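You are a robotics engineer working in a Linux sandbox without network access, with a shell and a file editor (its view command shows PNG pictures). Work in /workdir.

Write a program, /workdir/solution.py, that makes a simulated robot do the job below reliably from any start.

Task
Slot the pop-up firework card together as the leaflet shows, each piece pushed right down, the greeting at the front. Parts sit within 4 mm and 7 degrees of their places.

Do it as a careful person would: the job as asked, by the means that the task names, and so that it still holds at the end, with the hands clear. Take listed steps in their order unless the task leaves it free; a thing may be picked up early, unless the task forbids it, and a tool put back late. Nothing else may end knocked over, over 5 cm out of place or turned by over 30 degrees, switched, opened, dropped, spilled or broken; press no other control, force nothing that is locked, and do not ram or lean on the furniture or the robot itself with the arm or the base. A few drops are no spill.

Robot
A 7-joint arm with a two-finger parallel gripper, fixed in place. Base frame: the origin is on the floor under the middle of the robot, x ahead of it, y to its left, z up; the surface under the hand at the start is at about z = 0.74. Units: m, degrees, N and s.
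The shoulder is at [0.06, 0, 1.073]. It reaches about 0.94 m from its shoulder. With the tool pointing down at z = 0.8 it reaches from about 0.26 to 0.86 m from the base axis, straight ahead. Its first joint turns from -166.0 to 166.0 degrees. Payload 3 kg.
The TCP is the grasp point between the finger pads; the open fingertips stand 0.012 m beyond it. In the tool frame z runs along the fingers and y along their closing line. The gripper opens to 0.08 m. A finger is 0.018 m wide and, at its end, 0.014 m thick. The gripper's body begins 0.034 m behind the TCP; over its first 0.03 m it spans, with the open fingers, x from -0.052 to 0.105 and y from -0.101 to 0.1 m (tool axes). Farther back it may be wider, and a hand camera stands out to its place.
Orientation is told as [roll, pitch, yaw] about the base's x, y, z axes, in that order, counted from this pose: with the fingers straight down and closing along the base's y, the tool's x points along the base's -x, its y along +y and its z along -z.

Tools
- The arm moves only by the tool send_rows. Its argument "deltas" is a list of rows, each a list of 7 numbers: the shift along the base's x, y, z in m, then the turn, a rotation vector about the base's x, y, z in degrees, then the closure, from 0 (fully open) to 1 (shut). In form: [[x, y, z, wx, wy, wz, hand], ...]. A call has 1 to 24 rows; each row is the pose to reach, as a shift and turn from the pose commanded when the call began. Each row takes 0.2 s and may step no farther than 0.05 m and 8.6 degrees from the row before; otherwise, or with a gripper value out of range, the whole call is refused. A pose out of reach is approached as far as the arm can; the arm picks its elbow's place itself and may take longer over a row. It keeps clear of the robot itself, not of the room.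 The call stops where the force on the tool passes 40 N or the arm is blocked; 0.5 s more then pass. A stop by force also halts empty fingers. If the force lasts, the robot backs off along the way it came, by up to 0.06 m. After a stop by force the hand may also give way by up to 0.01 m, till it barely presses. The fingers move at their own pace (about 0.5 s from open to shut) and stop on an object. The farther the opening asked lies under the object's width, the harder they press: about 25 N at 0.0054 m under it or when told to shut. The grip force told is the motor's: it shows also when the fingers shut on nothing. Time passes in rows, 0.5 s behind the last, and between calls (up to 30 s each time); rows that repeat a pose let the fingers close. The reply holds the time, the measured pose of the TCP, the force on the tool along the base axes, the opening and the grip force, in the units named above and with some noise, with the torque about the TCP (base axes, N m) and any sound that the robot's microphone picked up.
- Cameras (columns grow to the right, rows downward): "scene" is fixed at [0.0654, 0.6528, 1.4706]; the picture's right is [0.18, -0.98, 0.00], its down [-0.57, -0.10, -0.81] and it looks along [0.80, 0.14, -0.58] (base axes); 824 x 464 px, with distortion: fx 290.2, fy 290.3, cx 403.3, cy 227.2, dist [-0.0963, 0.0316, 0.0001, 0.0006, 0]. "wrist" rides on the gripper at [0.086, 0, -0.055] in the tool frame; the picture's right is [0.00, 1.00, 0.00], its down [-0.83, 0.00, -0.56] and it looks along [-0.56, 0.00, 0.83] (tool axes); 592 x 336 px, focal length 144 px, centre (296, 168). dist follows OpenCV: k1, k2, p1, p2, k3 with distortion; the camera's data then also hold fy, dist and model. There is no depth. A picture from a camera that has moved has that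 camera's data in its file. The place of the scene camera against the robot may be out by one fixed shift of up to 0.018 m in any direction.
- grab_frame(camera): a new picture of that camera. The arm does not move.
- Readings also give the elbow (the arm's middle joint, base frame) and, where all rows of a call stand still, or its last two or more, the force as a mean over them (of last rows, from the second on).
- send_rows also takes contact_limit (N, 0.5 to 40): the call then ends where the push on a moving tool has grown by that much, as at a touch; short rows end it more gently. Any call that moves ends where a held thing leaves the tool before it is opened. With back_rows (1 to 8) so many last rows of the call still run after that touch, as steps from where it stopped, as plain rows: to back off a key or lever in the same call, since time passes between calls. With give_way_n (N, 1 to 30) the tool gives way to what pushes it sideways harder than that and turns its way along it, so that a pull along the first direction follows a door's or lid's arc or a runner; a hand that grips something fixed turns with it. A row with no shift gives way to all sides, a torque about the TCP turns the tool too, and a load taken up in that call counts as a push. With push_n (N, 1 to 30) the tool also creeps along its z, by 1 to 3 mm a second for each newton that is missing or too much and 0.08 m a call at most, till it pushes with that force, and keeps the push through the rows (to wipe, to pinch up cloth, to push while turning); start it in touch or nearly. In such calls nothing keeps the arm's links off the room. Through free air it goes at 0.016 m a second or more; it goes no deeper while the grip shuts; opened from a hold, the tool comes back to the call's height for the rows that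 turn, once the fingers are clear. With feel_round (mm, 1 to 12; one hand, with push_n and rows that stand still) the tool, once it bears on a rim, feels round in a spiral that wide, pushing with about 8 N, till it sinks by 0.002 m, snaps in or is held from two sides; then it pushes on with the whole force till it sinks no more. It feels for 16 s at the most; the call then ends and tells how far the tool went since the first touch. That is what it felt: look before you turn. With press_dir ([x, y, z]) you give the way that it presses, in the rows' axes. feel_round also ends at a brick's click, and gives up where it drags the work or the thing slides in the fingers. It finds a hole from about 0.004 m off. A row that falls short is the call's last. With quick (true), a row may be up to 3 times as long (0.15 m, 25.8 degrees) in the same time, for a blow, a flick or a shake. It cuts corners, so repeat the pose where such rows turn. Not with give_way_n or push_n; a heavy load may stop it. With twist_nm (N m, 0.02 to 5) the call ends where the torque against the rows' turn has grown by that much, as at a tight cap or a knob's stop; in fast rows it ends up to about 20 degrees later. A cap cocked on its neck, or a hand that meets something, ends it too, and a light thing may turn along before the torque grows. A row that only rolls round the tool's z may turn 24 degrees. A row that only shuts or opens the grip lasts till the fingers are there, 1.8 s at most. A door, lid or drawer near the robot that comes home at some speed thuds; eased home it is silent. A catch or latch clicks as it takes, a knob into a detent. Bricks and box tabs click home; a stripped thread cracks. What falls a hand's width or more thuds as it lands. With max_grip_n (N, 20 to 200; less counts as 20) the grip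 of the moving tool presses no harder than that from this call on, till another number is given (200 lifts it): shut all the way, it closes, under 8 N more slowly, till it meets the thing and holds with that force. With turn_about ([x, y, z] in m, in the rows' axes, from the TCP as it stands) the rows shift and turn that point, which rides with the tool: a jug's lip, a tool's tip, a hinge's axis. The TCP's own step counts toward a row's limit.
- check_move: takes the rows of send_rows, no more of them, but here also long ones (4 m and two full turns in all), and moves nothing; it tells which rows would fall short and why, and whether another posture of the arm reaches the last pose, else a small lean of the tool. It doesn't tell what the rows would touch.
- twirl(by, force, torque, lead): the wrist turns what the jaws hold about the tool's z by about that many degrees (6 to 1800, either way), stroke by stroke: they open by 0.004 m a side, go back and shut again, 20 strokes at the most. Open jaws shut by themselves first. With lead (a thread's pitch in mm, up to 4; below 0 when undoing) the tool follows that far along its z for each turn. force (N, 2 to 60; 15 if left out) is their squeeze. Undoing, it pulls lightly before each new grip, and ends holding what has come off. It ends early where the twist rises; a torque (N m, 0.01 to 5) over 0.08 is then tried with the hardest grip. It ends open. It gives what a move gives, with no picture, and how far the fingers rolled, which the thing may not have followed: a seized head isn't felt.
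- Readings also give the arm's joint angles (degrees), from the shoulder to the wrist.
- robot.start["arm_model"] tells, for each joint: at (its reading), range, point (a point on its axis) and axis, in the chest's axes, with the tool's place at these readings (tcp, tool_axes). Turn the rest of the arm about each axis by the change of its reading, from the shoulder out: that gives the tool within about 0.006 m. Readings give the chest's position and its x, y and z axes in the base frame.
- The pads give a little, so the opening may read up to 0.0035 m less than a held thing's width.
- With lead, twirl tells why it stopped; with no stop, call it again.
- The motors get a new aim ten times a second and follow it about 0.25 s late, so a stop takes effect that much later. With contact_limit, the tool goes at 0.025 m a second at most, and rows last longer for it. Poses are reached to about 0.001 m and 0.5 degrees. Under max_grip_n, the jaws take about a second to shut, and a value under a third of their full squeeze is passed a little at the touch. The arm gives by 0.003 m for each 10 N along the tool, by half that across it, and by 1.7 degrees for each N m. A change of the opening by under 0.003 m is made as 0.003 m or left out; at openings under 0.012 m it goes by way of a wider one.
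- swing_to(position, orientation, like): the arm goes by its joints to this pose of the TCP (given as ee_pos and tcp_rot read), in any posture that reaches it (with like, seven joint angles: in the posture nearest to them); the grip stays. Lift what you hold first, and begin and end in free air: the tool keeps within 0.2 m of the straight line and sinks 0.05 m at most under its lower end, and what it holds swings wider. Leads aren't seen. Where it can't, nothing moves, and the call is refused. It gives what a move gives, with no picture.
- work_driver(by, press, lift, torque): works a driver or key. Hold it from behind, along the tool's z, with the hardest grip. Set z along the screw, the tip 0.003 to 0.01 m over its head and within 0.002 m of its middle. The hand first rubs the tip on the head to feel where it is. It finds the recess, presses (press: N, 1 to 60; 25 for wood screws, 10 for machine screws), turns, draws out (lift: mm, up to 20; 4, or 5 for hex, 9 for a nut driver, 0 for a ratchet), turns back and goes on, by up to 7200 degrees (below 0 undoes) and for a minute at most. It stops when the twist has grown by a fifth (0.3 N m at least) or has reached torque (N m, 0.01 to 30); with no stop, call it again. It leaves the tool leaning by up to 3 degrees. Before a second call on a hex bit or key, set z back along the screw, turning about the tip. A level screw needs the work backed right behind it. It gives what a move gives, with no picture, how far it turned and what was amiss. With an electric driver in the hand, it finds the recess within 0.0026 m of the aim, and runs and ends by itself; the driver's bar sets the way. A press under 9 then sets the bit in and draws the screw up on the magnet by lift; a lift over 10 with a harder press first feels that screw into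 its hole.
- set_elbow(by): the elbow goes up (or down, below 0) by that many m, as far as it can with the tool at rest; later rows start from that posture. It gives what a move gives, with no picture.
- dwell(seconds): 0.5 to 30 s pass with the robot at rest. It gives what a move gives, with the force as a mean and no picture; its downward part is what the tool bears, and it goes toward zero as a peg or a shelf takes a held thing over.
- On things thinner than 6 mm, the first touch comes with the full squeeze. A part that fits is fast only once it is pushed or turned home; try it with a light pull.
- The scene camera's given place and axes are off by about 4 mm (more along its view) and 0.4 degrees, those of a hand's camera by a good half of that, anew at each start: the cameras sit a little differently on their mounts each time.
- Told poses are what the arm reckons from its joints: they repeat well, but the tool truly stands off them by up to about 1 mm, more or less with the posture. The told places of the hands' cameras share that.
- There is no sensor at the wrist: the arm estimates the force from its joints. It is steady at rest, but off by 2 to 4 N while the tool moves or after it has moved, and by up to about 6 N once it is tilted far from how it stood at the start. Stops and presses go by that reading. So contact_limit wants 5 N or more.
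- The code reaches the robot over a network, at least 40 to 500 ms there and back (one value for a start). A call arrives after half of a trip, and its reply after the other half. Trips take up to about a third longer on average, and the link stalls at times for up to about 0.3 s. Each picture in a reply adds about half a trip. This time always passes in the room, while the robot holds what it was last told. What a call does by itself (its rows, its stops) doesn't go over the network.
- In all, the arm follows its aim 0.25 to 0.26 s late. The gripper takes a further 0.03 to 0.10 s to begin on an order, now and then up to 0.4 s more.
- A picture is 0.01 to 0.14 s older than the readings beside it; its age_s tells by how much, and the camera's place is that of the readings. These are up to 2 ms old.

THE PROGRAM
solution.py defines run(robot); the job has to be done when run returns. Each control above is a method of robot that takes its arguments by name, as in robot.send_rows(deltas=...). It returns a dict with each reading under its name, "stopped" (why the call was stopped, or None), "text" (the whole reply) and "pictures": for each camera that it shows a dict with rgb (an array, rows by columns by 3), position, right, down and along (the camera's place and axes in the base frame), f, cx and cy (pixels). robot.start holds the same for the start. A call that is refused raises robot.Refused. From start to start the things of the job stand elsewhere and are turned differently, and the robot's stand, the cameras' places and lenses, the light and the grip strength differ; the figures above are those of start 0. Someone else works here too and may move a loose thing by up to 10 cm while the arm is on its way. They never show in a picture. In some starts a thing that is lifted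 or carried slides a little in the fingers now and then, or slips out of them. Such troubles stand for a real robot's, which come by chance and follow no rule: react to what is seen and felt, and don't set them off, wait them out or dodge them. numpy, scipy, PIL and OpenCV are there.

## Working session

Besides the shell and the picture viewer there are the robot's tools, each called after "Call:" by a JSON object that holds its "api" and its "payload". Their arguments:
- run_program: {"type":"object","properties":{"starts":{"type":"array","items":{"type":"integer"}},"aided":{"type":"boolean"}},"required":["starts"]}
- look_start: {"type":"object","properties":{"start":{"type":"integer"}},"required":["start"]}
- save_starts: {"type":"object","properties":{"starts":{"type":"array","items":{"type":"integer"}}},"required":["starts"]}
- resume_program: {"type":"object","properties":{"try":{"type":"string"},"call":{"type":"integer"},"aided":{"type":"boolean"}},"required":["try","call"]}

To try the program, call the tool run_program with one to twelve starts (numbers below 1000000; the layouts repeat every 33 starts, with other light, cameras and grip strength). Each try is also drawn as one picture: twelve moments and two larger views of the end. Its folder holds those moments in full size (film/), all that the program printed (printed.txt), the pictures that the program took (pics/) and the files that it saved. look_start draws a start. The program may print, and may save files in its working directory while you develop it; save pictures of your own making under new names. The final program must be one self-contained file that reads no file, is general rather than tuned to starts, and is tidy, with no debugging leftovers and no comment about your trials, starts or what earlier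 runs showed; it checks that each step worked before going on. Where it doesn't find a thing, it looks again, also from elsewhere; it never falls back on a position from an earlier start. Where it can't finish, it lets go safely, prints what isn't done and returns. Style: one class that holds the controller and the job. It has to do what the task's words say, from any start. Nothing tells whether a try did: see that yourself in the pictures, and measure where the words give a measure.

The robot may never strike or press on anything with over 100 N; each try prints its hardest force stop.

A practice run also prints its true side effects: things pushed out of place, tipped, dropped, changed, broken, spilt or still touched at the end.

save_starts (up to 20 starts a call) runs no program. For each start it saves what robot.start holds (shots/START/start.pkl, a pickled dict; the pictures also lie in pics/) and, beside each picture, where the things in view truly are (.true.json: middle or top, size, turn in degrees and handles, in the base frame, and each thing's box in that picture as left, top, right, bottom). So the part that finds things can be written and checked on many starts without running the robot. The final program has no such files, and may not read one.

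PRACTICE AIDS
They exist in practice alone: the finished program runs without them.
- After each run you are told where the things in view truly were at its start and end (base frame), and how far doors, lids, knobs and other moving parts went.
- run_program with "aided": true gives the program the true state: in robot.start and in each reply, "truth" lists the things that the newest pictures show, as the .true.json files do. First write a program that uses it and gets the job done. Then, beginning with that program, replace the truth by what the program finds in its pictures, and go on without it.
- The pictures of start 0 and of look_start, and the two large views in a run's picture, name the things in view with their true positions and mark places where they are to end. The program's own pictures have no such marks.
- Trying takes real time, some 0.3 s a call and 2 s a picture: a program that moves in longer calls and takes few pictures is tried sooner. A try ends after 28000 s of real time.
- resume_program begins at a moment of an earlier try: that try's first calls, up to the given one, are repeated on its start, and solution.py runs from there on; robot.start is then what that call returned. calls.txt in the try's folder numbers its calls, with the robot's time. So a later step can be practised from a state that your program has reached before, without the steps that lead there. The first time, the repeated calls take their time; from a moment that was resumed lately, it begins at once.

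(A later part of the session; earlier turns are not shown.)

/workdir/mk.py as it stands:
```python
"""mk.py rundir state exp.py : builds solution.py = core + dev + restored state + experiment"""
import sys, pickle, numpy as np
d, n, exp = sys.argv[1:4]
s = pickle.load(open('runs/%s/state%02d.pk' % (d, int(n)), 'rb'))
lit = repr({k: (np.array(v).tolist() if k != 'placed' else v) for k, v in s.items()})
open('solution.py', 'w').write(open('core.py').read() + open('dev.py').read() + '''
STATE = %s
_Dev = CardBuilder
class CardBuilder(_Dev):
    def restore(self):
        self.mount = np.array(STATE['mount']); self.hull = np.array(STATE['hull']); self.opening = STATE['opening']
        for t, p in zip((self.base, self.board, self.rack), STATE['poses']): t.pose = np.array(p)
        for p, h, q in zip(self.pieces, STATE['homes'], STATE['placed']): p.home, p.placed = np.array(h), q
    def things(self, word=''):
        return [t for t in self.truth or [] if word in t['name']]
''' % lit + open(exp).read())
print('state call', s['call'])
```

```bash
cd /workdir && wc -l core.py dev.py mk.py && sed -n 1,420p core.py
```

```text
  822 core.py
   75 dev.py
   17 mk.py
  914 total
"""Slots the pop-up firework card together, guided by the wrist camera and by touch.

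A pose on the table is (x, y, yaw). In a thing's own frame x points to the right, y to the back
and z up from the table. The hand's frame is the base frame turned with the tool, at the TCP.
"""
import itertools
from functools import partial
from types import SimpleNamespace as Record

import cv2
import numpy as np
from scipy.spatial import ConvexHull, cKDTree
from scipy.spatial.transform import Rotation

MM = 1e-3
UP = np.array([0.0, 0.0, 1.0])
TABLE = 0.74
REACH = 0.78
CLEAR = 0.945
WIDE = 0.08
BODY = 34 * MM

# The leaflet's rows from front to back: name, height in mm, colours from left to right.
LEAFLET = (("short", 63.5, ("pink", "yellow", "teal")),
           ("medium", 89.5, ("yellow", "teal", "pink")),
           ("tall", 115.5, ("teal", "pink", "yellow")))
# For each colour its hue and the least saturation that sets it off from wood and grey.
TINTS = {"pink": (340, 0.15), "yellow": (44, 0.42), "teal": (178, 0.06)}
HEAD = 17.5 * MM
JOINT = 16 * MM * UP


def heading(yaw):
    return np.array([np.cos(np.radians(yaw)), np.sin(np.radians(yaw)), 0.0])


def wrap(angle, period=360):
    return (angle + period / 2) % period - period / 2


def turned(angles):
    return Rotation.from_euler("xyz", angles, degrees=True)


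def to_world(pose, points):
    axes = np.array([heading(pose[2]), heading(pose[2] + 90), UP])
    return np.asarray(points, float) @ axes + [pose[0], pose[1], TABLE]


def to_local(pose, points):
    axes = np.array([heading(pose[2]), heading(pose[2] + 90), UP])
    return (np.asarray(points, float) - [pose[0], pose[1], TABLE]) @ axes.T


def box(x, y, length, width, low, high):
    """The two corners, in m, of a box whose middle, size and heights are in mm."""
    return np.array([[x - length / 2, y - width / 2, low], [x + length / 2, y + width / 2, high]]) * MM


def edge_points(boxes, spacing=3 * MM):
    """Points along the edges of boxes: place, direction, and the way out of the box."""
    found = []
    for corners, axis, (i, j) in itertools.product(boxes, range(3), np.ndindex(2, 2)):
        a, b = (axis + 1) % 3, (axis + 2) % 3
        low, high = corners[0, axis] + 2 * MM, corners[1, axis] - 2 * MM
        for t in np.linspace(low, high, int(max(high - low, 0) / spacing + 0.99)):
            row = np.zeros((3, 3))
            row[0, [axis, a, b]] = t, corners[i, a], corners[j, b]
            row[1, axis] = 1
            row[2, [a, b]] = 2 * i - 1, 2 * j - 1
            found.append(row)
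    return np.array(found)


def blocked(starts, end, boxes):
    """Which of the straight lines from starts to end pass through one of the boxes."""
    step = np.where(np.abs(end - starts) < 1e-9, 1e-9, end - starts)
    t = (np.asarray(boxes)[None] - starts[:, None, None]) / step[:, None, None]
    enter, leave = t.min(2).max(2), t.max(2).min(2)
    return ((leave > np.maximum(enter, 0)) & (enter < 1)).any(1)


def distance(pose, corners, points):
    """The least level distance from a box to the points, negative where one lies inside it."""
    local = to_local(pose, points).reshape(-1, 3)[:, :2]
    out = np.maximum(corners[0, :2] - local, local - corners[1, :2])
    return np.min(np.linalg.norm(np.maximum(out, 0), axis=1) + np.minimum(out.max(1), 0), initial=1.0)


def outline(thing, pose):
    low, high = thing.boxes[0]
    t = np.linspace(0, 1, 12)[:, None]
    corners = np.array([low, [high[0], low[1], 0], [high[0], high[1], 0], [low[0], high[1], 0]])
    return to_world(pose, np.vstack([a + t * (b - a) for a, b in zip(corners, np.roll(corners, 1, 0))]))


def hand_room(tcp, yaw, tops):
    """The level distance from the gripper's body and camera to the tops that stand as high as they do."""
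    tops = tops[tops[:, 2] > tcp[2] + BODY - 6 * MM]
    return min(distance([*tcp[:2], yaw], part, tops) for part in (box(0, 0, 104, 202, 0, 0), box(-81, 0, 58, 110, 0, 0)))


def sample(image, pixels):
    pixels = np.asarray(pixels, np.float32)
    flat = pixels.reshape(len(pixels), -1, 2)
    values = cv2.remap(image, flat, None, cv2.INTER_CUBIC, borderMode=cv2.BORDER_REPLICATE)
    return values.reshape(pixels.shape[:-1] + image.shape[2:])


def make_view(picture, gap):
    """A wrist picture, balanced on the grey of the room, with its slopes in linear light."""
    rgb = picture["rgb"].astype(np.float32)
    room = rgb[:210].reshape(-1, 3)
    room = room[room.sum(1) > 0.6 * np.median(room.sum(1))]
    warmth = (room[:, 0] - room[:, 2]) / room.sum(1)
    rgb = rgb / np.median(room[warmth <= np.percentile(warmth, 40)], 0)
    tones = cv2.GaussianBlur(cv2.cvtColor(rgb ** 2.2 / 2.2, cv2.COLOR_RGB2YCrCb), (0, 0), 0.6)
    return Record(rgb=rgb, light=cv2.GaussianBlur(rgb.mean(2), (0, 0), 2) + 0.1, slopes=np.gradient(tones, axis=(1, 0)),
                  gap=gap, f=picture["f"], centre=np.array([picture["cx"], picture["cy"]]) - 0.5,
                  place=np.array(picture["position"], float),
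                  axes=np.array([picture["right"], picture["down"], picture["along"]], float))


def camera(view, mount):
    """The camera's place and axes; mount is its shift and turn from where it is told to sit."""
    return view.place + mount[:3] @ view.axes, Rotation.from_rotvec(mount[3:], degrees=True).as_matrix().T @ view.axes


def project(view, mount, points):
    place, axes = camera(view, mount)
    local = (points - place) @ axes.T
    return view.centre + view.f * local[..., :2] / np.maximum(local[..., 2:], 1e-3)


def in_sight(view, pixels):
    """Which pixels lie in the picture and are not covered by the gripper."""
    u, v = np.abs(pixels[..., 0] - view.centre[0]), pixels[..., 1] - view.centre[1]
    finger = (v > 36) & (u > 690 * view.gap - 5) & (u < 28 + 790 * view.gap + (v - 36) * (0.5 + 5.3 * view.gap))
    return (u < view.centre[0] - 5) & (v > 5 - view.centre[1]) & (v < 118) & ~finger


def wood(rgb):
    return np.clip(((rgb[..., 0] - rgb[..., 2]) / (rgb.sum(-1) + 0.3) - 0.05) / 0.03, -1, 1)


def navy(rgb):
    return np.clip(np.minimum((0.55 - rgb[..., :2].mean(-1)) / 0.15, (rgb[..., 2] - rgb[..., 0] + 0.05) / 0.05), -1, 1)


def dark(rgb):
    return np.clip((0.75 - rgb[..., :2].min(-1)) / 0.3, 0, 1)


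def tinted(rgb, colour):
    hue, saturation, value = np.moveaxis(cv2.cvtColor(np.maximum(rgb, 0), cv2.COLOR_RGB2HSV), -1, 0)
    middle, least = TINTS[colour]
    return (np.clip((35 - np.abs(wrap(hue - middle))) / 15, 0, 1) * np.clip((saturation - least) / 0.18, 0, 1)
            * np.clip((value - 0.1) / 0.1, 0, 1))


def visible_edges(view, mount, thing, pose, rough):
    """The edge points of a thing that this view shows, with their pixels and outward normals."""
    place, along, out = np.moveaxis(thing.edges, 1, 0)
    eye = to_local(pose, camera(view, mount)[0])
    lifted = place + 0.3 * MM * out * np.where(place[:, 2:] < 1e-6, [1, 1, -1], 1)
    pixels = project(view, mount, to_world(pose, place))
    tangent = project(view, mount, to_world(pose, place + MM * along)) - pixels
    length = np.linalg.norm(tangent, axis=1)
    normal = tangent[:, ::-1] * [1, -1] / np.maximum(length, 1e-9)[:, None]
    outward = project(view, mount, to_world(pose, place + 0.1 * MM * out)) - pixels
    normal *= np.where((outward * normal).sum(1) < 0, -1, 1)[:, None]
    faces = ((eye - place) * out > 0).sum(1)
    creases = len(thing.boxes) > 1 and not rough
    keep = in_sight(view, pixels) & ~blocked(lifted, eye, thing.boxes) & (length > 0.1) & ((faces == 1) | (creases & (faces == 2)))
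    if rough:
        keep &= place[:, 2] <= thing.boxes[0][1, 2]
        keep &= (np.abs(place[:, :2]) > thing.boxes[0][1, :2] - MM).any(1)
    place, pixels, normal = place[keep], pixels[keep], normal[keep]
    keep = np.ones(len(place), bool)
    if creases and len(place):
        i, j = cKDTree(pixels).query_pairs(3.5, output_type="ndarray").T
        apart = np.abs(((pixels[i] - pixels[j]) * normal[i]).sum(1))
        crowded = (np.abs((normal[i] * normal[j]).sum(1)) > 0.9) & (apart > 0.3) & (apart < 2.5)
        keep[i[crowded]] = keep[j[crowded]] = False
    return place[keep], pixels[keep], normal[keep]


def find_edges(view, pixels, normal, reach, material=None):
    """For each point the offset along its normal to the best step in the picture, and that step's height.

    With a material, the step sought is the one where that material ends.
    """
    steps = np.arange(-reach, reach + 0.01, 0.25)
    line = pixels[:, None] + steps[:, None] * normal[:, None]
    if material:
        inner, outer = (material(sample(view.rgb, line + side * normal[:, None])) for side in (-1.5, 1.5))
        height = 0.1 * cv2.GaussianBlur(np.maximum(inner - outer, 0), (13, 1), 3)
    else:
        slope = sum(sample(view.slopes[k], line) * normal[:, None, k:k + 1] for k in (0, 1))
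        height = np.linalg.norm(slope, axis=2) / sample(view.light, pixels)[:, None]
    peak = (height[:, 1:-1] >= height[:, :-2]) & (height[:, 1:-1] > height[:, 2:])
    best = np.argmax(peak * height[:, 1:-1] * np.exp(-(steps[1:-1] / reach) ** 2), 1)
    rows = np.arange(len(best))
    a, b, c = (height[rows, best + k] for k in range(3))
    return steps[best + 1] + 0.125 * np.clip((a - c) / np.minimum(a - 2 * b + c, -1e-9), -1, 1), b * peak[rows, best]


def fit(thing, pose, views, mount, rough=(), fine=(4, 2.5, 1.5, 1.5), calibrate=False):
    """Moves a thing until its edges lie on those of the views; gives pose, mount and the share of edges found."""
    x = np.r_[pose, mount]
    free = 9 if calibrate else 3
    scale = np.array([MM, MM, 0.3, MM, MM, MM, 0.2, 0.2, 0.2])[:free]
    prior = np.array([0.01, 0.01, 0.01, 0.1, 0.1, 0.1, 0.25, 0.25, 0.25])[:free]
    share = 0.0
    for reach, material in [(r, thing.material) for r in rough] + [(r, None) for r in fine]:
        matches, height = [], []
        for view in views:
            place, pixels, normal = visible_edges(view, x[3:], thing, x[:3], material is not None)
            if len(place):
                offset, step = find_edges(view, pixels, normal, reach, material)
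                matches.append((view, place, pixels + offset[:, None] * normal, normal))
                height.extend(step)
        if len(height) < 60:
            return x[:3], x[3:], 0.0

        def misses(x):
            return np.concatenate([((project(view, x[3:], to_world(x[:3], place)) - seen) * normal).sum(1)
                                   for view, place, seen, normal in matches])

        height = np.array(height)
        slopes = np.array([misses(x + np.pad(step, (0, 9 - free))) - misses(x) for step in np.diag(scale)]).T
        for _ in range(5):
            miss = misses(x)
            weight = height ** 2 / (height ** 2 + 0.05 ** 2) / (1 + (miss / (0.25 * reach)) ** 2) ** 2
            pull = prior * np.r_[0, 0, 0, x[3:free] / scale[3:]]
            x[:free] -= scale * np.linalg.solve(slopes.T @ (slopes * weight[:, None]) + np.diag(prior),
                                                slopes.T @ (weight * miss) + pull)
        share = float(np.mean((np.abs(misses(x)) < 0.6) & (height > 0.02)))
    return x[:3], x[3:], share


def search(thing, views, mount, centre, radius, cell=4 * MM):
    """The likeliest places and yaws of a thing, judged by its material in a plan of the table."""
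    size = thing.boxes[0][1]
    ticks = np.arange(-radius - 0.2, radius + 0.2, cell)
    x, y = np.meshgrid(ticks + centre[0], ticks + centre[1])
    total, seen = np.zeros(x.shape), np.zeros(x.shape)
    for view in views:
        pixels = project(view, mount, np.dstack([x, y, np.full(x.shape, TABLE + min(size[2], 0.025))]))
        shown = in_sight(view, pixels)
        total += shown * thing.material(sample(view.rgb, pixels))
        seen += shown
    plan = np.float32(total / np.maximum(seen, 1))
    dx, dy = np.meshgrid(*[np.arange(-48, 49) * cell] * 2)
    yaws, scores = np.arange(0, 180, 5), []
    for yaw in yaws:
        c, s = heading(yaw)[:2]
        beyond = np.maximum(np.abs(dx * c + dy * s) - size[0], np.abs(dy * c - dx * s) - size[1])
        inside, rim, ring = beyond < 0, (beyond < 0) & (beyond > -0.016), (beyond > 0) & (beyond < 0.02)
        scores.append(cv2.filter2D(plan, -1, np.float32(inside / inside.sum() + rim / rim.sum() - 2 * ring / ring.sum()) / 4))
    best, turn = np.max(scores, 0), np.argmax(scores, 0)
    best[np.hypot(x - centre[0], y - centre[1]) > radius] = -1
    poses = []
    while len(poses) < 4 and best.max() > 0.3:
        i = np.unravel_index(np.argmax(best), best.shape)
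        poses.append(np.array([x[i], y[i], yaws[turn[i]]]))
        best[np.hypot(x - x[i], y - y[i]) < 0.08] = -1
    return poses


def overlap(view, mount, mask, points, outward):
    """How well sets of contour points part a mask's inside from its outside, from -1 to 1."""
    inner, outer = (project(view, mount, points + side * outward) for side in (-1, 1))
    return np.mean((sample(mask, inner) - sample(mask, outer)) * in_sight(view, inner), -1)


def find_top(views, mount, pose, place, piece, span=12):
    """How well the top of an upright piece shows near where it should, and how far off it is along x and y."""
    shifts = np.array([(x, y, 0) for x, y in itertools.product(np.arange(-span, span + 0.1, 0.75), repeat=2)]) * MM
    points, outward = np.moveaxis(piece.contour[piece.contour[:, 0, 2] > piece.height - 1.8 * HEAD], 1, 0)
    points = to_world(pose, place + shifts[:, None] + points)
    outward = outward @ [heading(pose[2]), heading(pose[2] + 90), UP]
    scores = []
    for view in views:
        eye = to_local(pose, camera(view, mount)[0]) - place - piece.height * UP
        shown = in_sight(view, project(view, mount, points)).mean()
        if abs(eye[1]) > 0.35 * np.linalg.norm(eye) and shown > 0.6:
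            mask = cv2.GaussianBlur(piece.material(view.rgb), (0, 0), 0.7)
            scores.append(np.mean([overlap(view, mount, mask, points, r * MM * outward) for r in (2, 3.8)], 0) / shown)
    score = np.mean(scores, 0) if scores else np.zeros(len(shifts))
    weight = np.exp((score - score.max()) / 0.02)
    return score.max(), weight @ shifts / weight.sum()


def find_slide(view, mount, tcp, angles, piece, foot):
    """How a held piece has moved in the fingers: forward, up, and its pitch about the TCP in degrees.

    The camera sees the piece edge-on, as a light or dark strip whose two ends tell this.
    """
    def ends(slide):
        moved = turned((0, slide[2], 0)).apply(piece.ends + foot) + [slide[0], 0, slide[1]]
        return project(view, mount, tcp + turned(angles).apply(moved))

    def solve(spread, seen):
        slide, used = np.zeros(3), slice(2 - len(seen), 2)
        for _ in range(3):
            slopes = np.array([(ends(slide + 0.1 * step) - ends(slide))[used] @ way * 10 for step in np.diag(spread)]).T
            miss = (seen - ends(slide)[used]) @ way + slopes @ (slide / spread)
            slide = spread * (slopes.T @ np.linalg.solve(slopes @ slopes.T + 0.3 ** 2 * np.eye(len(seen)), miss))
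        return slide

    def end(guess, outward, reach):
        for span, material in ((reach, lambda rgb: shade * np.log(np.abs(rgb.mean(-1)) + 0.05)), (1.5, None)):
            guess = guess + find_edges(view, guess[None], outward[None], span, material)[0] * outward
        return guess

    shade = -1 if piece.material is dark else 1
    loose, firm = np.array([0.5 * MM, 5 * MM, 2.0]), np.array([0.4 * MM, 1 * MM, 0.2])
    bottom, top = ends([0, -4 * MM, 0])
    way = (top - bottom) / np.linalg.norm(top - bottom)
    top = end(top, way, 18)
    bottom = end(ends(solve(loose * [1, 1, 0.1], np.array([top])))[0], -way, 5)
    slide = solve(loose, np.array([bottom, top]))
    return slide if slide[1] < -1.5 * MM or abs(slide[2] * foot[2]) > 0.09 else solve(firm, np.array([bottom, top]))


def make_thing(name, material, boxes, handle=None):
    """A thing on the table. handle is where along y it may be pinched, and how wide it is there, in mm."""
    return Record(name=name, material=material, boxes=boxes, edges=edge_points(boxes), handle=handle, pose=None)


def make_piece(name, material, holder, home, slot, size, depth, turn=180):
    """A flat piece; lengths in mm. depth is that of the grip under its top, turn the hand's yaw on holder and base.

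    Its contour holds points and outward normals, and ends the corners between which the camera sees it in the
    fingers, both from the middle of its foot.
    """
    width, height = size
    if width > 35:
        corners = [(-width / 2, 0), (-width / 2, height), (width / 2, height), (width / 2, 0)]
        ends = [corners[0], corners[2] if height > 35 else (-9, height)]
    else:
        half = [(11, 0), (11, 24), (3.5, 24)] + [16.2 * heading(a)[:2] + [0, height - 17.5] for a in range(-78, 90, 24)]
        corners = [(-x, z) for x, z in half] + half[::-1]
        ends = [corners[0], (-8.75, height - 2.35)]
    corners = np.insert(corners, 1, 0, axis=1) * MM
    contour = []
    for a, b in zip(corners, np.roll(corners, -1, 0)):
        count = round(np.linalg.norm(b - a) / (6 * MM))
        contour += [(a + (i + 0.5) / count * (b - a), np.cross(b - a, [0, 1, 0]) / np.linalg.norm(b - a)) for i in range(count)]
    return Record(name=name, material=material, holder=holder, home=np.r_[home, 9] * MM, slot=np.array(slot) * MM, turn=turn,
                  width=width * MM, height=height * MM, depth=depth * MM, ends=np.insert(ends, 1, 0, axis=1) * MM,
                  contour=np.array(contour), placed=False)


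class CardBuilder:
    """Moves the arm, keeps track of the things on the table and builds the card."""

    def __init__(self, robot):
        self.robot, self.state = robot, robot.start
        self.shoulder = np.array(robot.start["chest position"]) + [0.06, 0, 0]
        self.opening, self.mount, self.held = WIDE, np.zeros(6), None
        self.base = make_thing("base", navy, [box(0, 0, 133, 125, 0, 50)])
        self.board = make_thing("cut-out board", wood, [box(0, 0, 210, 220, 0, 9)] + [
            box(x, y, 34, 16, 9, 23) for x in (-66, 0, 66) for y in (-75, 0, 75)], (-75, 34))
        self.rack = make_thing("strut board", wood, [box(0, 0, 190, 250, 0, 9), box(0, 85, 133, 16, 9, 23)] + [
            box(x, -40, 16, 148.5, 9, 23) for x in (-60, 0, 60)], (-85, 16))
        self.struts = [make_piece(f"{side} strut", None, self.rack, (60 * i, -40), (40 * i, 0, 22), (137, 28), -1, 90)
                       for side, i in (("left", -1), ("middle", 0), ("right", 1))]
        self.cutouts = [make_piece(f"{size} {colour} cut-out", partial(tinted, colour=colour), self.board,
                                   (66 * (i - 1), 75 * (row - 1)), (40 * (i - 1), 26 * row - 39, 26), (35, height), 5)
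                        for row, (size, height, colours) in enumerate(LEAFLET) for i, colour in enumerate(colours)]
        self.backdrop = make_piece("backdrop", dark, self.rack, (0, 85), (0, 39, 26), (121, 138), 8)
        self.pieces = self.struts + self.cutouts + [self.backdrop]

    # The arm

    @property
    def tcp(self):
        return np.array(self.state["ee_pos"], float)

    @property
    def angles(self):
        return np.array(self.state["tcp_rot"], float)

    def azimuth(self, point):
        return np.degrees(np.arctan2(point[1] - self.shoulder[1], point[0] - self.shoulder[0]))

    def radius(self, point):
        return np.hypot(point[0] - self.shoulder[0], point[1] - self.shoulder[1])

    def wrist_turn(self, point, yaw):
        """The hand's yaw against the arm's plane, counted through the middle of the wrist's range."""
        return 45 + wrap(yaw - self.azimuth(point) - 45)

    def send(self, rows, **limits):
        rows = [[float(value) for value in (*row, 1 - self.opening / WIDE)] for row in rows]
        self.state = self.robot.send_rows(deltas=rows, **limits)
        return not self.state["stopped"]

    def move(self, goal, angles, step=0.035, turn=7.0, **limits):
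        """Goes straight to a pose from the measured one, which also takes out what the last move missed."""
        goal, angles, start, first = np.array(goal, float), np.array(angles, float), self.tcp, self.angles
        angles[2] = self.azimuth(goal) + self.wrist_turn(goal, angles[2])
        first[2] = self.azimuth(start) + self.wrist_turn(start, first[2])
        count = int(max(np.linalg.norm(goal - start) / step, np.abs(angles - first).sum() / turn)) + 1
        path = [(start + t * (goal - start), turned(first + t * (angles - first))) for t in np.linspace(0, 1, count + 1)]
        for i in range(0, count, 22):
            origin, back = path[i][0], path[i][1].inv()
            if not self.send([(*(p - origin), *(r * back).as_rotvec(degrees=True)) for p, r in path[i + 1:i + 23]], **limits):
                return False
        return np.linalg.norm(self.tcp - goal) < 5 * MM

    def go(self, goal, angles, **pace):
        if not self.move(goal, angles, **pace):
            raise RuntimeError(f"the hand did not get to {np.round(goal, 3)}: {self.state['stopped'] or 'out of reach'}")

    def nudge(self, shift, rows=1, **limits):
        return self.send([(*(np.asarray(shift) * (i + 1) / rows), 0, 0, 0) for i in range(rows)], **limits)
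```

```bash
cd /workdir && sed -n 420,900p core.py
```

```text
    def fingers(self, opening):
        self.opening = opening
        self.send([np.zeros(6)] * 3)
        return self.state["finger_gap"]

    def rise(self, height):
        if height > self.tcp[2] + 2 * MM:
            self.go([*self.tcp[:2], height], self.angles)

    def travel(self, goal, angles, height=CLEAR):
        """Goes up, across at a height that clears everything on the table, and down."""
        if np.linalg.norm(self.tcp[:2] - goal[:2]) > 8 * MM or abs(wrap(self.angles[2] - angles[2])) > 5:
            self.rise(height)
            self.go([*goal[:2], max(height, goal[2])], angles)
        if abs(self.tcp[2] - goal[2]) > 2 * MM or np.linalg.norm(self.tcp[:2] - goal[:2]) > 1 * MM:
            self.go(goal, angles)

    # Looking

    def look(self):
        return make_view(self.robot.grab_frame(camera="wrist")["pictures"]["wrist"], self.state["finger_gap"])

    def look_at(self, point, yaw, back, height):
        """A view from behind a point along this yaw, with the hand turned as near to it as the wrist allows."""
        eye = np.r_[point[:2], height] - (back + 0.086) * heading(yaw)
        yaw = self.azimuth(eye) + np.clip(self.wrist_turn(eye, yaw), -90, 180)
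        goal = eye + 0.086 * heading(yaw)
        goal -= max(self.radius(goal) - REACH + 0.03, 0) * heading(self.azimuth(goal))
        self.travel(goal, (0, 0, yaw), min(CLEAR, max(height, self.tcp[2])) if self.held is None else CLEAR)
        return self.look()

    def locate(self, thing, views, centre, radius):
        """Searches the views for a thing; a known one keeps the nearest of the yaws in which it looks alike."""
        fits = []
        for guess in search(thing, views, self.mount, centre, radius):
            guess = fit(thing, guess, views, self.mount, rough=(14, 10, 6), fine=())[0]
            fits += [fit(thing, guess + [0, 0, turn], views, self.mount, rough=(8, 4), calibrate=not self.mount.any())
                     for turn in range(0, 360 if thing is self.rack else 180, 90)]
        pose, _, share = max(fits, key=lambda result: result[2], default=(None, None, 0))
        if share < (0.7 if thing is self.base else 0.55):
            return False
        if thing.pose is not None and thing is not self.rack:
            pose[2] = thing.pose[2] + wrap(pose[2] - thing.pose[2], 180)
        thing.pose = pose
        return True

    def track(self, thing, view):
        """Updates a thing's pose from a near view, and tells whether it still stood where it was thought to."""
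        pose, _, share = fit(thing, thing.pose, [view], self.mount)
        shift = np.abs(outline(thing, pose) - outline(thing, thing.pose)).max()
        if share > 0.55 and shift < 8 * MM:
            thing.pose = pose
            return shift < 2 * MM
        self.rise(CLEAR + (self.held.height if self.held else 0) * 0.7)
        self.find_again(thing)
        return False

    def find_again(self, thing):
        views = [self.look()]
        for turn in (0, 70, -50, None):
            if self.locate(thing, views, thing.pose, 0.2):
                return
            if turn is not None:
                views.append(self.look_at(thing.pose, self.azimuth(thing.pose) + turn, 0.1, 1.03))
        raise RuntimeError(f"the {thing.name} is no longer to be seen")

    def survey(self):
        """Finds the base, calibrates the camera on it, and then finds the boards."""
        first, views = self.azimuth(self.tcp), []
        for azimuth in (first, first / 2 + 10, 20, 45, -10, 70, 30):
            views = views[-1:] + [self.look_at(self.shoulder + 0.47 * heading(azimuth), azimuth, 0, 1.05)]
            if len(views) > 1 and self.locate(self.base, views, self.shoulder + 0.35 * heading(azimuth), 0.55):
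                views = self.calibrate()
                if views:
                    break
        else:
            raise RuntimeError("the base is nowhere to be seen")
        for thing in (self.board, self.rack):
            for turn in (60, -60, 0, None):
                if self.locate(thing, views, self.base.pose, 0.5):
                    break
                if turn is None:
                    raise RuntimeError(f"the {thing.name} is nowhere to be seen")
                views = views[-2:] + [self.look_at(self.base.pose, self.azimuth(self.base.pose) + turn, 0.03, 1.03)]

    def calibrate(self):
        """Turns the hand above the base at two heights and solves for how the camera sits on its mount."""
        pose, mount, views = self.base.pose, self.mount, []
        for height, turns in ((0.98, (-90, 0, 90, 180)), (0.88, (180, 90, 0, -90))):
            views += [self.look_at(self.base.pose, self.azimuth(pose) + turn, 0, height) for turn in turns]
            pose, mount, share = fit(self.base, pose, views, mount, fine=(6, 4, 2.5, 1.5, 1.5), calibrate=True)
            if share < 0.85:
                return []
        self.base.pose, self.mount = pose, mount
        return views[:4]

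    def greeting(self, side):
        """How much brighter than its ends the middle of the base's front (-1) or back (1) wall is, through its print."""
        for _ in range(3):
            view = self.look_at(self.base.pose, self.base.pose[2] - 90 * side, 0.09, 0.92)
            if self.track(self.base, view):
                break
        x, z = np.meshgrid(np.linspace(-0.055, 0.055, 110), np.linspace(0.022, 0.03, 9))
        wall = to_world(self.base.pose, np.dstack([x, np.full(x.shape, 0.0625 * side), z]))
        red = sample(view.rgb, project(view, self.mount, wall))[..., 0] + 0.02
        return red[np.abs(x) < 0.028].mean() / red[np.abs(x) > 0.036].mean()

    def read_colours(self):
        """Finds which end of the cut-out board is its front, and which colour stands in which pocket."""
        views = []
        for turn in (-20, 25, 0):
            views.append(self.look_at(self.board.pose, self.azimuth(self.board.pose) + turn, 0.17, 0.97))
            if not self.track(self.board, views[-1]):
                views = []
            readings = []
            for half in (0, 180):
                pose, homes, scores = self.board.pose + [0, 0, half], [], []
                for row in (self.cutouts[i:i + 3] for i in (0, 3, 6)):
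                    pockets = [np.r_[x * MM, row[0].home[1:]] for x in (-66, 0, 66)]
                    match = [[find_top(views, self.mount, pose, pocket, piece, 4.5)[0] for pocket in pockets] for piece in row]
                    order = max(itertools.permutations(range(3)), key=lambda o: sum(m[k] for m, k in zip(match, o)))
                    homes += [pockets[k] for k in order]
                    scores += [m[k] for m, k in zip(match, order)]
                readings.append((min(scores), pose, homes))
            score, pose, homes = max(readings, key=lambda reading: reading[0])
            if score > 0.25:
                self.board.pose = pose
                for piece, home in zip(self.cutouts, homes):
                    piece.home = home
                return
        raise RuntimeError("the nine cut-outs are not all to be seen on their board")

    # Making room

    def grip_point(self, piece, pose, place):
        return to_world(pose, place + (piece.height - piece.depth) * UP)

    def tops(self, pieces, base=None):
        """Points along the top edges of these pieces, where they now stand."""
        points = [np.zeros((0, 3))]
        for piece in pieces:
            pose, place = (self.base.pose if base is None else base, piece.slot) if piece.placed else (piece.holder.pose, piece.home)
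            points.append(to_world(pose, place + piece.height * UP + np.linspace(-0.5, 0.5, 7)[:, None] * piece.width * heading(piece.turn)))
        return np.vstack(points)

    def on_table(self, point):
        """How far a point lies inside the area that the things covered at first."""
        return -np.max(self.hull[:, :2] @ point[:2] + self.hull[:, 2])

    def handle(self, holder):
        return np.array([0, holder.handle[0], 25]) * MM

    def holder_spot(self, pieces, base):
        """The nearest pose of their board that brings these pieces within reach and leaves the base room."""
        holder = pieces[0].holder
        now = holder.pose
        beyond = max(self.radius(to_world(now, piece.home)) for piece in pieces) - REACH
        if beyond <= 0:
            return now
        card = np.vstack([self.tops([p for p in self.cutouts if p.placed]), outline(self.base, self.base.pose) + 50 * MM * UP])
        options = []
        for way, turn, extra in itertools.product(range(-60, 61, 10), (0, -10, 10), (4 * MM, 10 * MM, 20 * MM)):
            shift = -(beyond / np.cos(np.radians(way)) + extra) * heading(self.azimuth(to_world(now, pieces[-1].home)) + way)
            pose = now + [*shift[:2], turn]
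            if max(self.radius(to_world(pose, piece.home)) for piece in pieces) < REACH:
                room = self.on_table(pose) - 15 * MM
                if base is not None:
                    room = min([room, hand_room(to_world(pose, self.handle(holder)), pose[2] + 90, card)] + [
                        distance(now + t * (pose - now), holder.boxes[0], outline(self.base, base)) for t in (0.5, 1)])
                options.append((min(room, 20 * MM) - 0.2 * np.linalg.norm(shift) - abs(turn) * 0.3 * MM, room, pose))
        _, room, pose = max(options, key=lambda option: option[0], default=(0, -1, now))
        if room < 2 * MM and base is not None:
            raise RuntimeError(f"there is no room to bring the {pieces[0].name} within reach")
        return pose

    def base_spot(self, yaw):
        """The pose near the base's own that leaves the hand and the boards the most room."""
        now, later = self.base.pose, self.holder_spot([self.backdrop], None)
        first = self.tops(self.cutouts + [self.backdrop])
        options = []
        for x, y in itertools.product(np.arange(-45, 46, 5) * MM, np.arange(-45, 11, 5) * MM):
            pose = np.r_[(now + x * heading(yaw) + y * heading(yaw + 90))[:2], yaw]
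            middle = to_world(pose, [0, 0, 0])
            rooms = [distance(thing.pose, thing.boxes[0], middle) - 85 * MM for thing in (self.board, self.rack)]
            rooms += [distance(later, self.rack.boxes[0], outline(self.base, pose)), REACH - 0.03 - self.radius(pose),
                      self.on_table(pose) - min(self.on_table(now) - 20 * MM, 45 * MM), 68 * MM - np.hypot(x, y)]
            rooms += [hand_room(self.grip_point(piece, pose, piece.slot), yaw + piece.turn, first)
                      for piece in self.struts[::2] + self.cutouts[:3:2]]
            options.append((min(min(rooms), 25 * MM) - 0.15 * np.hypot(x, y), pose))
        return max(options, key=lambda option: option[0])[1]

    def slide(self, thing, spot, turn, opening, goal, lift):
        """Pinches a thing at a spot of its own frame and takes it along the table to a new pose."""
        self.fingers(opening)
        for _ in range(4):
            start = thing.pose
            self.travel(to_world(start, spot + 0.11 * UP), (0, 0, start[2] + turn))
            if self.track(thing, self.look()):
                break
            if np.abs(outline(thing, thing.pose) - outline(thing, start)).max() > 10 * MM:
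                return
        start = thing.pose
        self.go(to_world(start, spot + 0.035 * UP), (0, 0, start[2] + turn))
        if self.move(to_world(start, spot), (0, 0, start[2] + turn), step=5 * MM, contact_limit=8) and self.fingers(0) > 1.5 * MM:
            change = np.r_[goal[:2] - start[:2], wrap(goal[2] - start[2])]
            count = int(max(np.linalg.norm(change[:2]) / (6 * MM), abs(change[2]) / 4)) + 1
            path = [(start, lift)] + [(start + change * (i + 1) / count, lift) for i in range(count)] + [(start + change, 0)]
            origin, yaw = to_world(start, spot), start[2]
            for i in range(0, len(path), 20):
                part = [(to_world(pose, spot + height * UP), pose[2]) for pose, height in path[i:i + 20]]
                if not self.send([(*(point - origin), 0, 0, angle - yaw) for point, angle in part], contact_limit=15):
                    break
                origin, yaw = part[-1]
            yaw = start[2] + wrap(self.angles[2] - turn - start[2])
            thing.pose = np.r_[(self.tcp - to_world([0, 0, yaw], spot))[:2], yaw]
        self.fingers(opening)
        self.go(self.tcp + 0.03 * UP, self.angles, step=0.01)
        self.rise(TABLE + spot[2] + 0.11)
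        self.track(thing, self.look())

    def face_front(self):
        """Turns the base, stroke by stroke, until its greeting faces the way the cut-outs do."""
        front, back = self.greeting(-1), self.greeting(1)
        if back > front:
            self.base.pose[2] += 180
        goal = self.base_spot(self.board.pose[2])
        behind = self.base.pose[:2] @ heading(goal[2] + 90)[:2] + 0.165
        for _ in range(8):
            now = self.base.pose
            left = wrap(goal[2] - now[2])
            if abs(left) < 8 and np.linalg.norm(goal[:2] - now[:2]) < 8 * MM:
                break
            fence = [to_world([0, 0, goal[2]], [x, behind, 0.15]) for x in np.arange(-1, 1, 0.02)]
            tops = np.vstack([self.tops(self.cutouts + [self.backdrop]), fence])
            strokes = []
            for wall, side, share in itertools.product(range(0, 360, 90), (90, -90), (1, 0.8, 0.6, 0.45, 0.3, 0)):
                spot = (61 if wall % 180 else 65) * MM * heading(wall) + 20 * MM * heading(wall + 90) * (wall % 180 > 0) + 44 * MM * UP
                end = np.r_[goal[:2], now[2] + share * left]
                path = [now + t * (end - now) for t in np.linspace(0, 1, 9)]
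                wrist = [self.wrist_turn(to_world(pose, spot), pose[2] + wall + side) for pose in path]
                if -95 < min(wrist) and max(wrist) < 185 and np.abs(np.diff(wrist)).max() < 90:
                    room = min(min(hand_room(to_world(pose, spot), pose[2] + wall + side, tops),
                                   REACH + 0.01 - self.radius(to_world(pose, spot))) for pose in path)
                    gain = share * abs(left) + 1000 * np.linalg.norm(goal[:2] - now[:2])
                    if room > 3 * MM and gain > 6:
                        strokes.append((min(room, 15 * MM) / MM * 8 + gain + room / MM * 0.1, spot, wall + side, end))
            if not strokes:
                break
            _, spot, turn, end = max(strokes, key=lambda stroke: stroke[0])
            self.slide(self.base, spot, turn, 20 * MM, end, 2 * MM)
        if abs(wrap(goal[2] - self.base.pose[2])) > 25 or self.greeting(-1) < 1.2:
            raise RuntimeError("the greeting could not be brought to the front")

    def shift(self, holder, plan):
        """Draws a board along the table until it stands where the plan wants it."""
        for _ in range(3):
            goal = plan()
            if np.abs(outline(holder, goal) - outline(holder, holder.pose)).max() < 4 * MM:
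                return
            self.slide(holder, self.handle(holder), 90, (holder.handle[1] + 18) * MM, goal, 0)

    # Building

    def take(self, piece):
        """Picks a piece from its holder, and gives the place of its foot in the hand's frame."""
        holder, opening = piece.holder, 20 * MM
        row = [p for p in self.pieces if p.height == piece.height and not p.placed]
        for _ in range(6):
            self.shift(holder, lambda: self.holder_spot(row, self.base.pose))
            self.fingers(opening)
            point = self.grip_point(piece, holder.pose, piece.home)
            self.travel(np.r_[point[:2], max(point[2] + 0.045, 0.89)], (0, 0, holder.pose[2] + piece.turn))
            if not self.track(holder, self.look()):
                continue
            point, angles = self.grip_point(piece, holder.pose, piece.home), np.array([0, 0, holder.pose[2] + piece.turn])
            self.go(point + 0.028 * UP, angles)
            if self.move(point, angles, step=5 * MM, contact_limit=8):
                if 1.5 * MM < self.fingers(0) < 5 * MM:
                    foot = turned(self.angles).inv().apply(to_world(holder.pose, piece.home) - self.tcp)
                    self.held, foot[1] = piece, 0
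                    self.nudge(0.032 * UP, 6)
                    return foot
            self.fingers(opening)
            self.go(self.tcp + 0.045 * UP, self.angles, step=0.01)
        raise RuntimeError(f"the {piece.name} could not be picked up")

    def bring(self, piece):
        """Carries the held piece low over its board, in front of its row, to the edge next to the base."""
        holder = piece.holder
        here = to_local(holder.pose, self.tcp) - [0, 20 * MM * (piece is not self.backdrop), 0]
        edge = np.sign(to_local(holder.pose, np.r_[self.base.pose[:2], 0])[0]) * (holder.boxes[0][1, 0] - 18 * MM)
        if piece is not self.backdrop:
            self.go(to_world(holder.pose, here), self.angles, step=0.01)
            self.go(to_world(holder.pose, [edge, *here[1:]]), self.angles, step=0.02)

    def holding(self):
        if self.state["finger_gap"] < 1.2 * MM:
            piece, self.held = self.held, None
            raise RuntimeError(f"the {piece.name} slipped out of the fingers")

    def hand_pose(self, piece, foot, pitch, above):
        """The hand's pose that holds a piece upright, this far above its seat."""
        angles = np.array([0, -pitch, self.base.pose[2] + piece.turn])
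        return to_world(self.base.pose, piece.slot + above * UP) - turned(angles).apply(foot), angles

    def put(self, piece, first_foot):
        """Lowers the held piece into its slots, presses it home and lets go."""
        height = max(self.tops([p for p in self.pieces if p.placed])[:, 2].max(initial=0) + 0.025 - first_foot[2], CLEAR)
        foot, pitch = first_foot, 0.0
        for _ in range(6):
            point, angles = self.hand_pose(piece, foot, pitch, 0)
            self.travel(np.r_[point[:2], height], angles, height)
            self.holding()
            if not self.track(self.base, self.look()):
                continue
            point, angles = self.hand_pose(piece, foot, pitch, 38 * MM + 0.3 * min(piece.height, 0.12))
            self.go(point - 0.03 * heading(angles[2]) * (piece is self.backdrop), angles)
            self.holding()
            view = self.look()
            if not self.track(self.base, view):
                continue
            forward, up, pitch = find_slide(view, self.mount, self.tcp, self.angles, piece, first_foot)
            foot = turned((0, pitch, 0)).apply(first_foot) + [forward, 0, up]
            if self.insert(piece, foot, pitch):
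                self.fingers(13 * MM)
                self.held, piece.placed = None, True
                self.nudge(0.025 * UP, 5)
                return
            self.nudge(0.03 * UP, 6)
        raise RuntimeError(f"the {piece.name} does not go into its slots")

    def insert(self, piece, foot, pitch):
        """Lines the foot up on the way down, then goes on without corrections, which would only shake it."""
        def miss():
            joint = foot + turned((0, pitch, 0)).apply(JOINT)
            return to_world(self.base.pose, piece.slot + JOINT) - self.tcp - turned(self.angles).apply(joint)

        self.go(*self.hand_pose(piece, foot, pitch, 40 * MM))
        for _ in range(6):
            if not self.nudge(np.r_[0.5 * miss()[:2], -3 * MM], contact_limit=6):
                return False
        if not self.nudge((miss()[2] + 2 * MM) * UP, 12, contact_limit=6):
            return False
        pressed = self.touch()
        seated = pressed > 0 and abs(miss()[2]) < 4 * MM
        self.nudge((pressed + 0.6 * MM) * UP, 2)
        return seated

    def touch(self):
        """Feels its way down until the hand lags behind its aim, and gives that lag, or 0 where nothing is met."""
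        start = self.tcp[2]
        for i in range(1, 12):
            self.nudge(-0.6 * MM * UP)
            pressed = self.tcp[2] - (start - 0.6 * MM * i)
            if pressed > 1.1 * MM:
                return pressed
        return 0.0

    def inspect(self):
        """For each piece that stands out of the card, how well its top shows and how far off it is."""
        self.fingers(0)
        views = [self.look_at(self.base.pose, self.base.pose[2] + 90 + turn, back, height)
                 for turn, back, height in ((-30, 0.1, 0.935), (0, 0.13, 0.93), (30, 0.1, 0.935), (0, 0.06, 0.97))]
        self.track(self.base, views[-1])
        return [(piece, *find_top(views, self.mount, self.base.pose, piece.slot, piece)) for piece in self.pieces[3:]]

    def straighten(self, piece, off):
        """Rests a fingertip on the top of a leaning piece and draws it upright."""
        lean = off * (piece.height - JOINT[2]) / (piece.height - HEAD - JOINT[2])
        angles = np.array([min(0.5 * (piece.height / MM - 112), 0), 0, self.base.pose[2] + 180])
        point = to_world(self.base.pose, piece.slot + piece.height * UP + lean) + turned(angles).apply([0, 7 * MM, 12 * MM])
        self.travel(point + 0.02 * UP, angles)
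        self.go(point + 0.012 * UP, angles)
        if self.move(point + 2.5 * MM * UP, angles, step=3 * MM, contact_limit=6) and self.touch():
            self.nudge(to_world(self.base.pose, -lean) - to_world(self.base.pose, [0, 0, 0]), 6)
            self.nudge(3 * MM * UP, 3)
        self.nudge(0.02 * UP, 3)

    def build(self):
        self.survey()
        self.read_colours()
        self.hull = ConvexHull(np.vstack([outline(t, t.pose) for t in (self.base, self.board, self.rack)])[:, :2]).equations
        homes = [(holder, holder.pose.copy()) for holder in (self.board, self.rack)]
        self.face_front()
        for piece in self.pieces:
            foot = self.take(piece)
            self.bring(piece)
            self.put(piece, foot)
        for holder, home in homes:
            if np.linalg.norm(holder.pose[:2] - home[:2]) > 25 * MM:
                self.shift(holder, lambda: home)
        self.inspect()

    def run(self):
        try:
            self.build()
        except (RuntimeError, self.robot.Refused) as trouble:
            print(f"Not finished: {trouble}.")


def run(robot):
    CardBuilder(robot).run()
```

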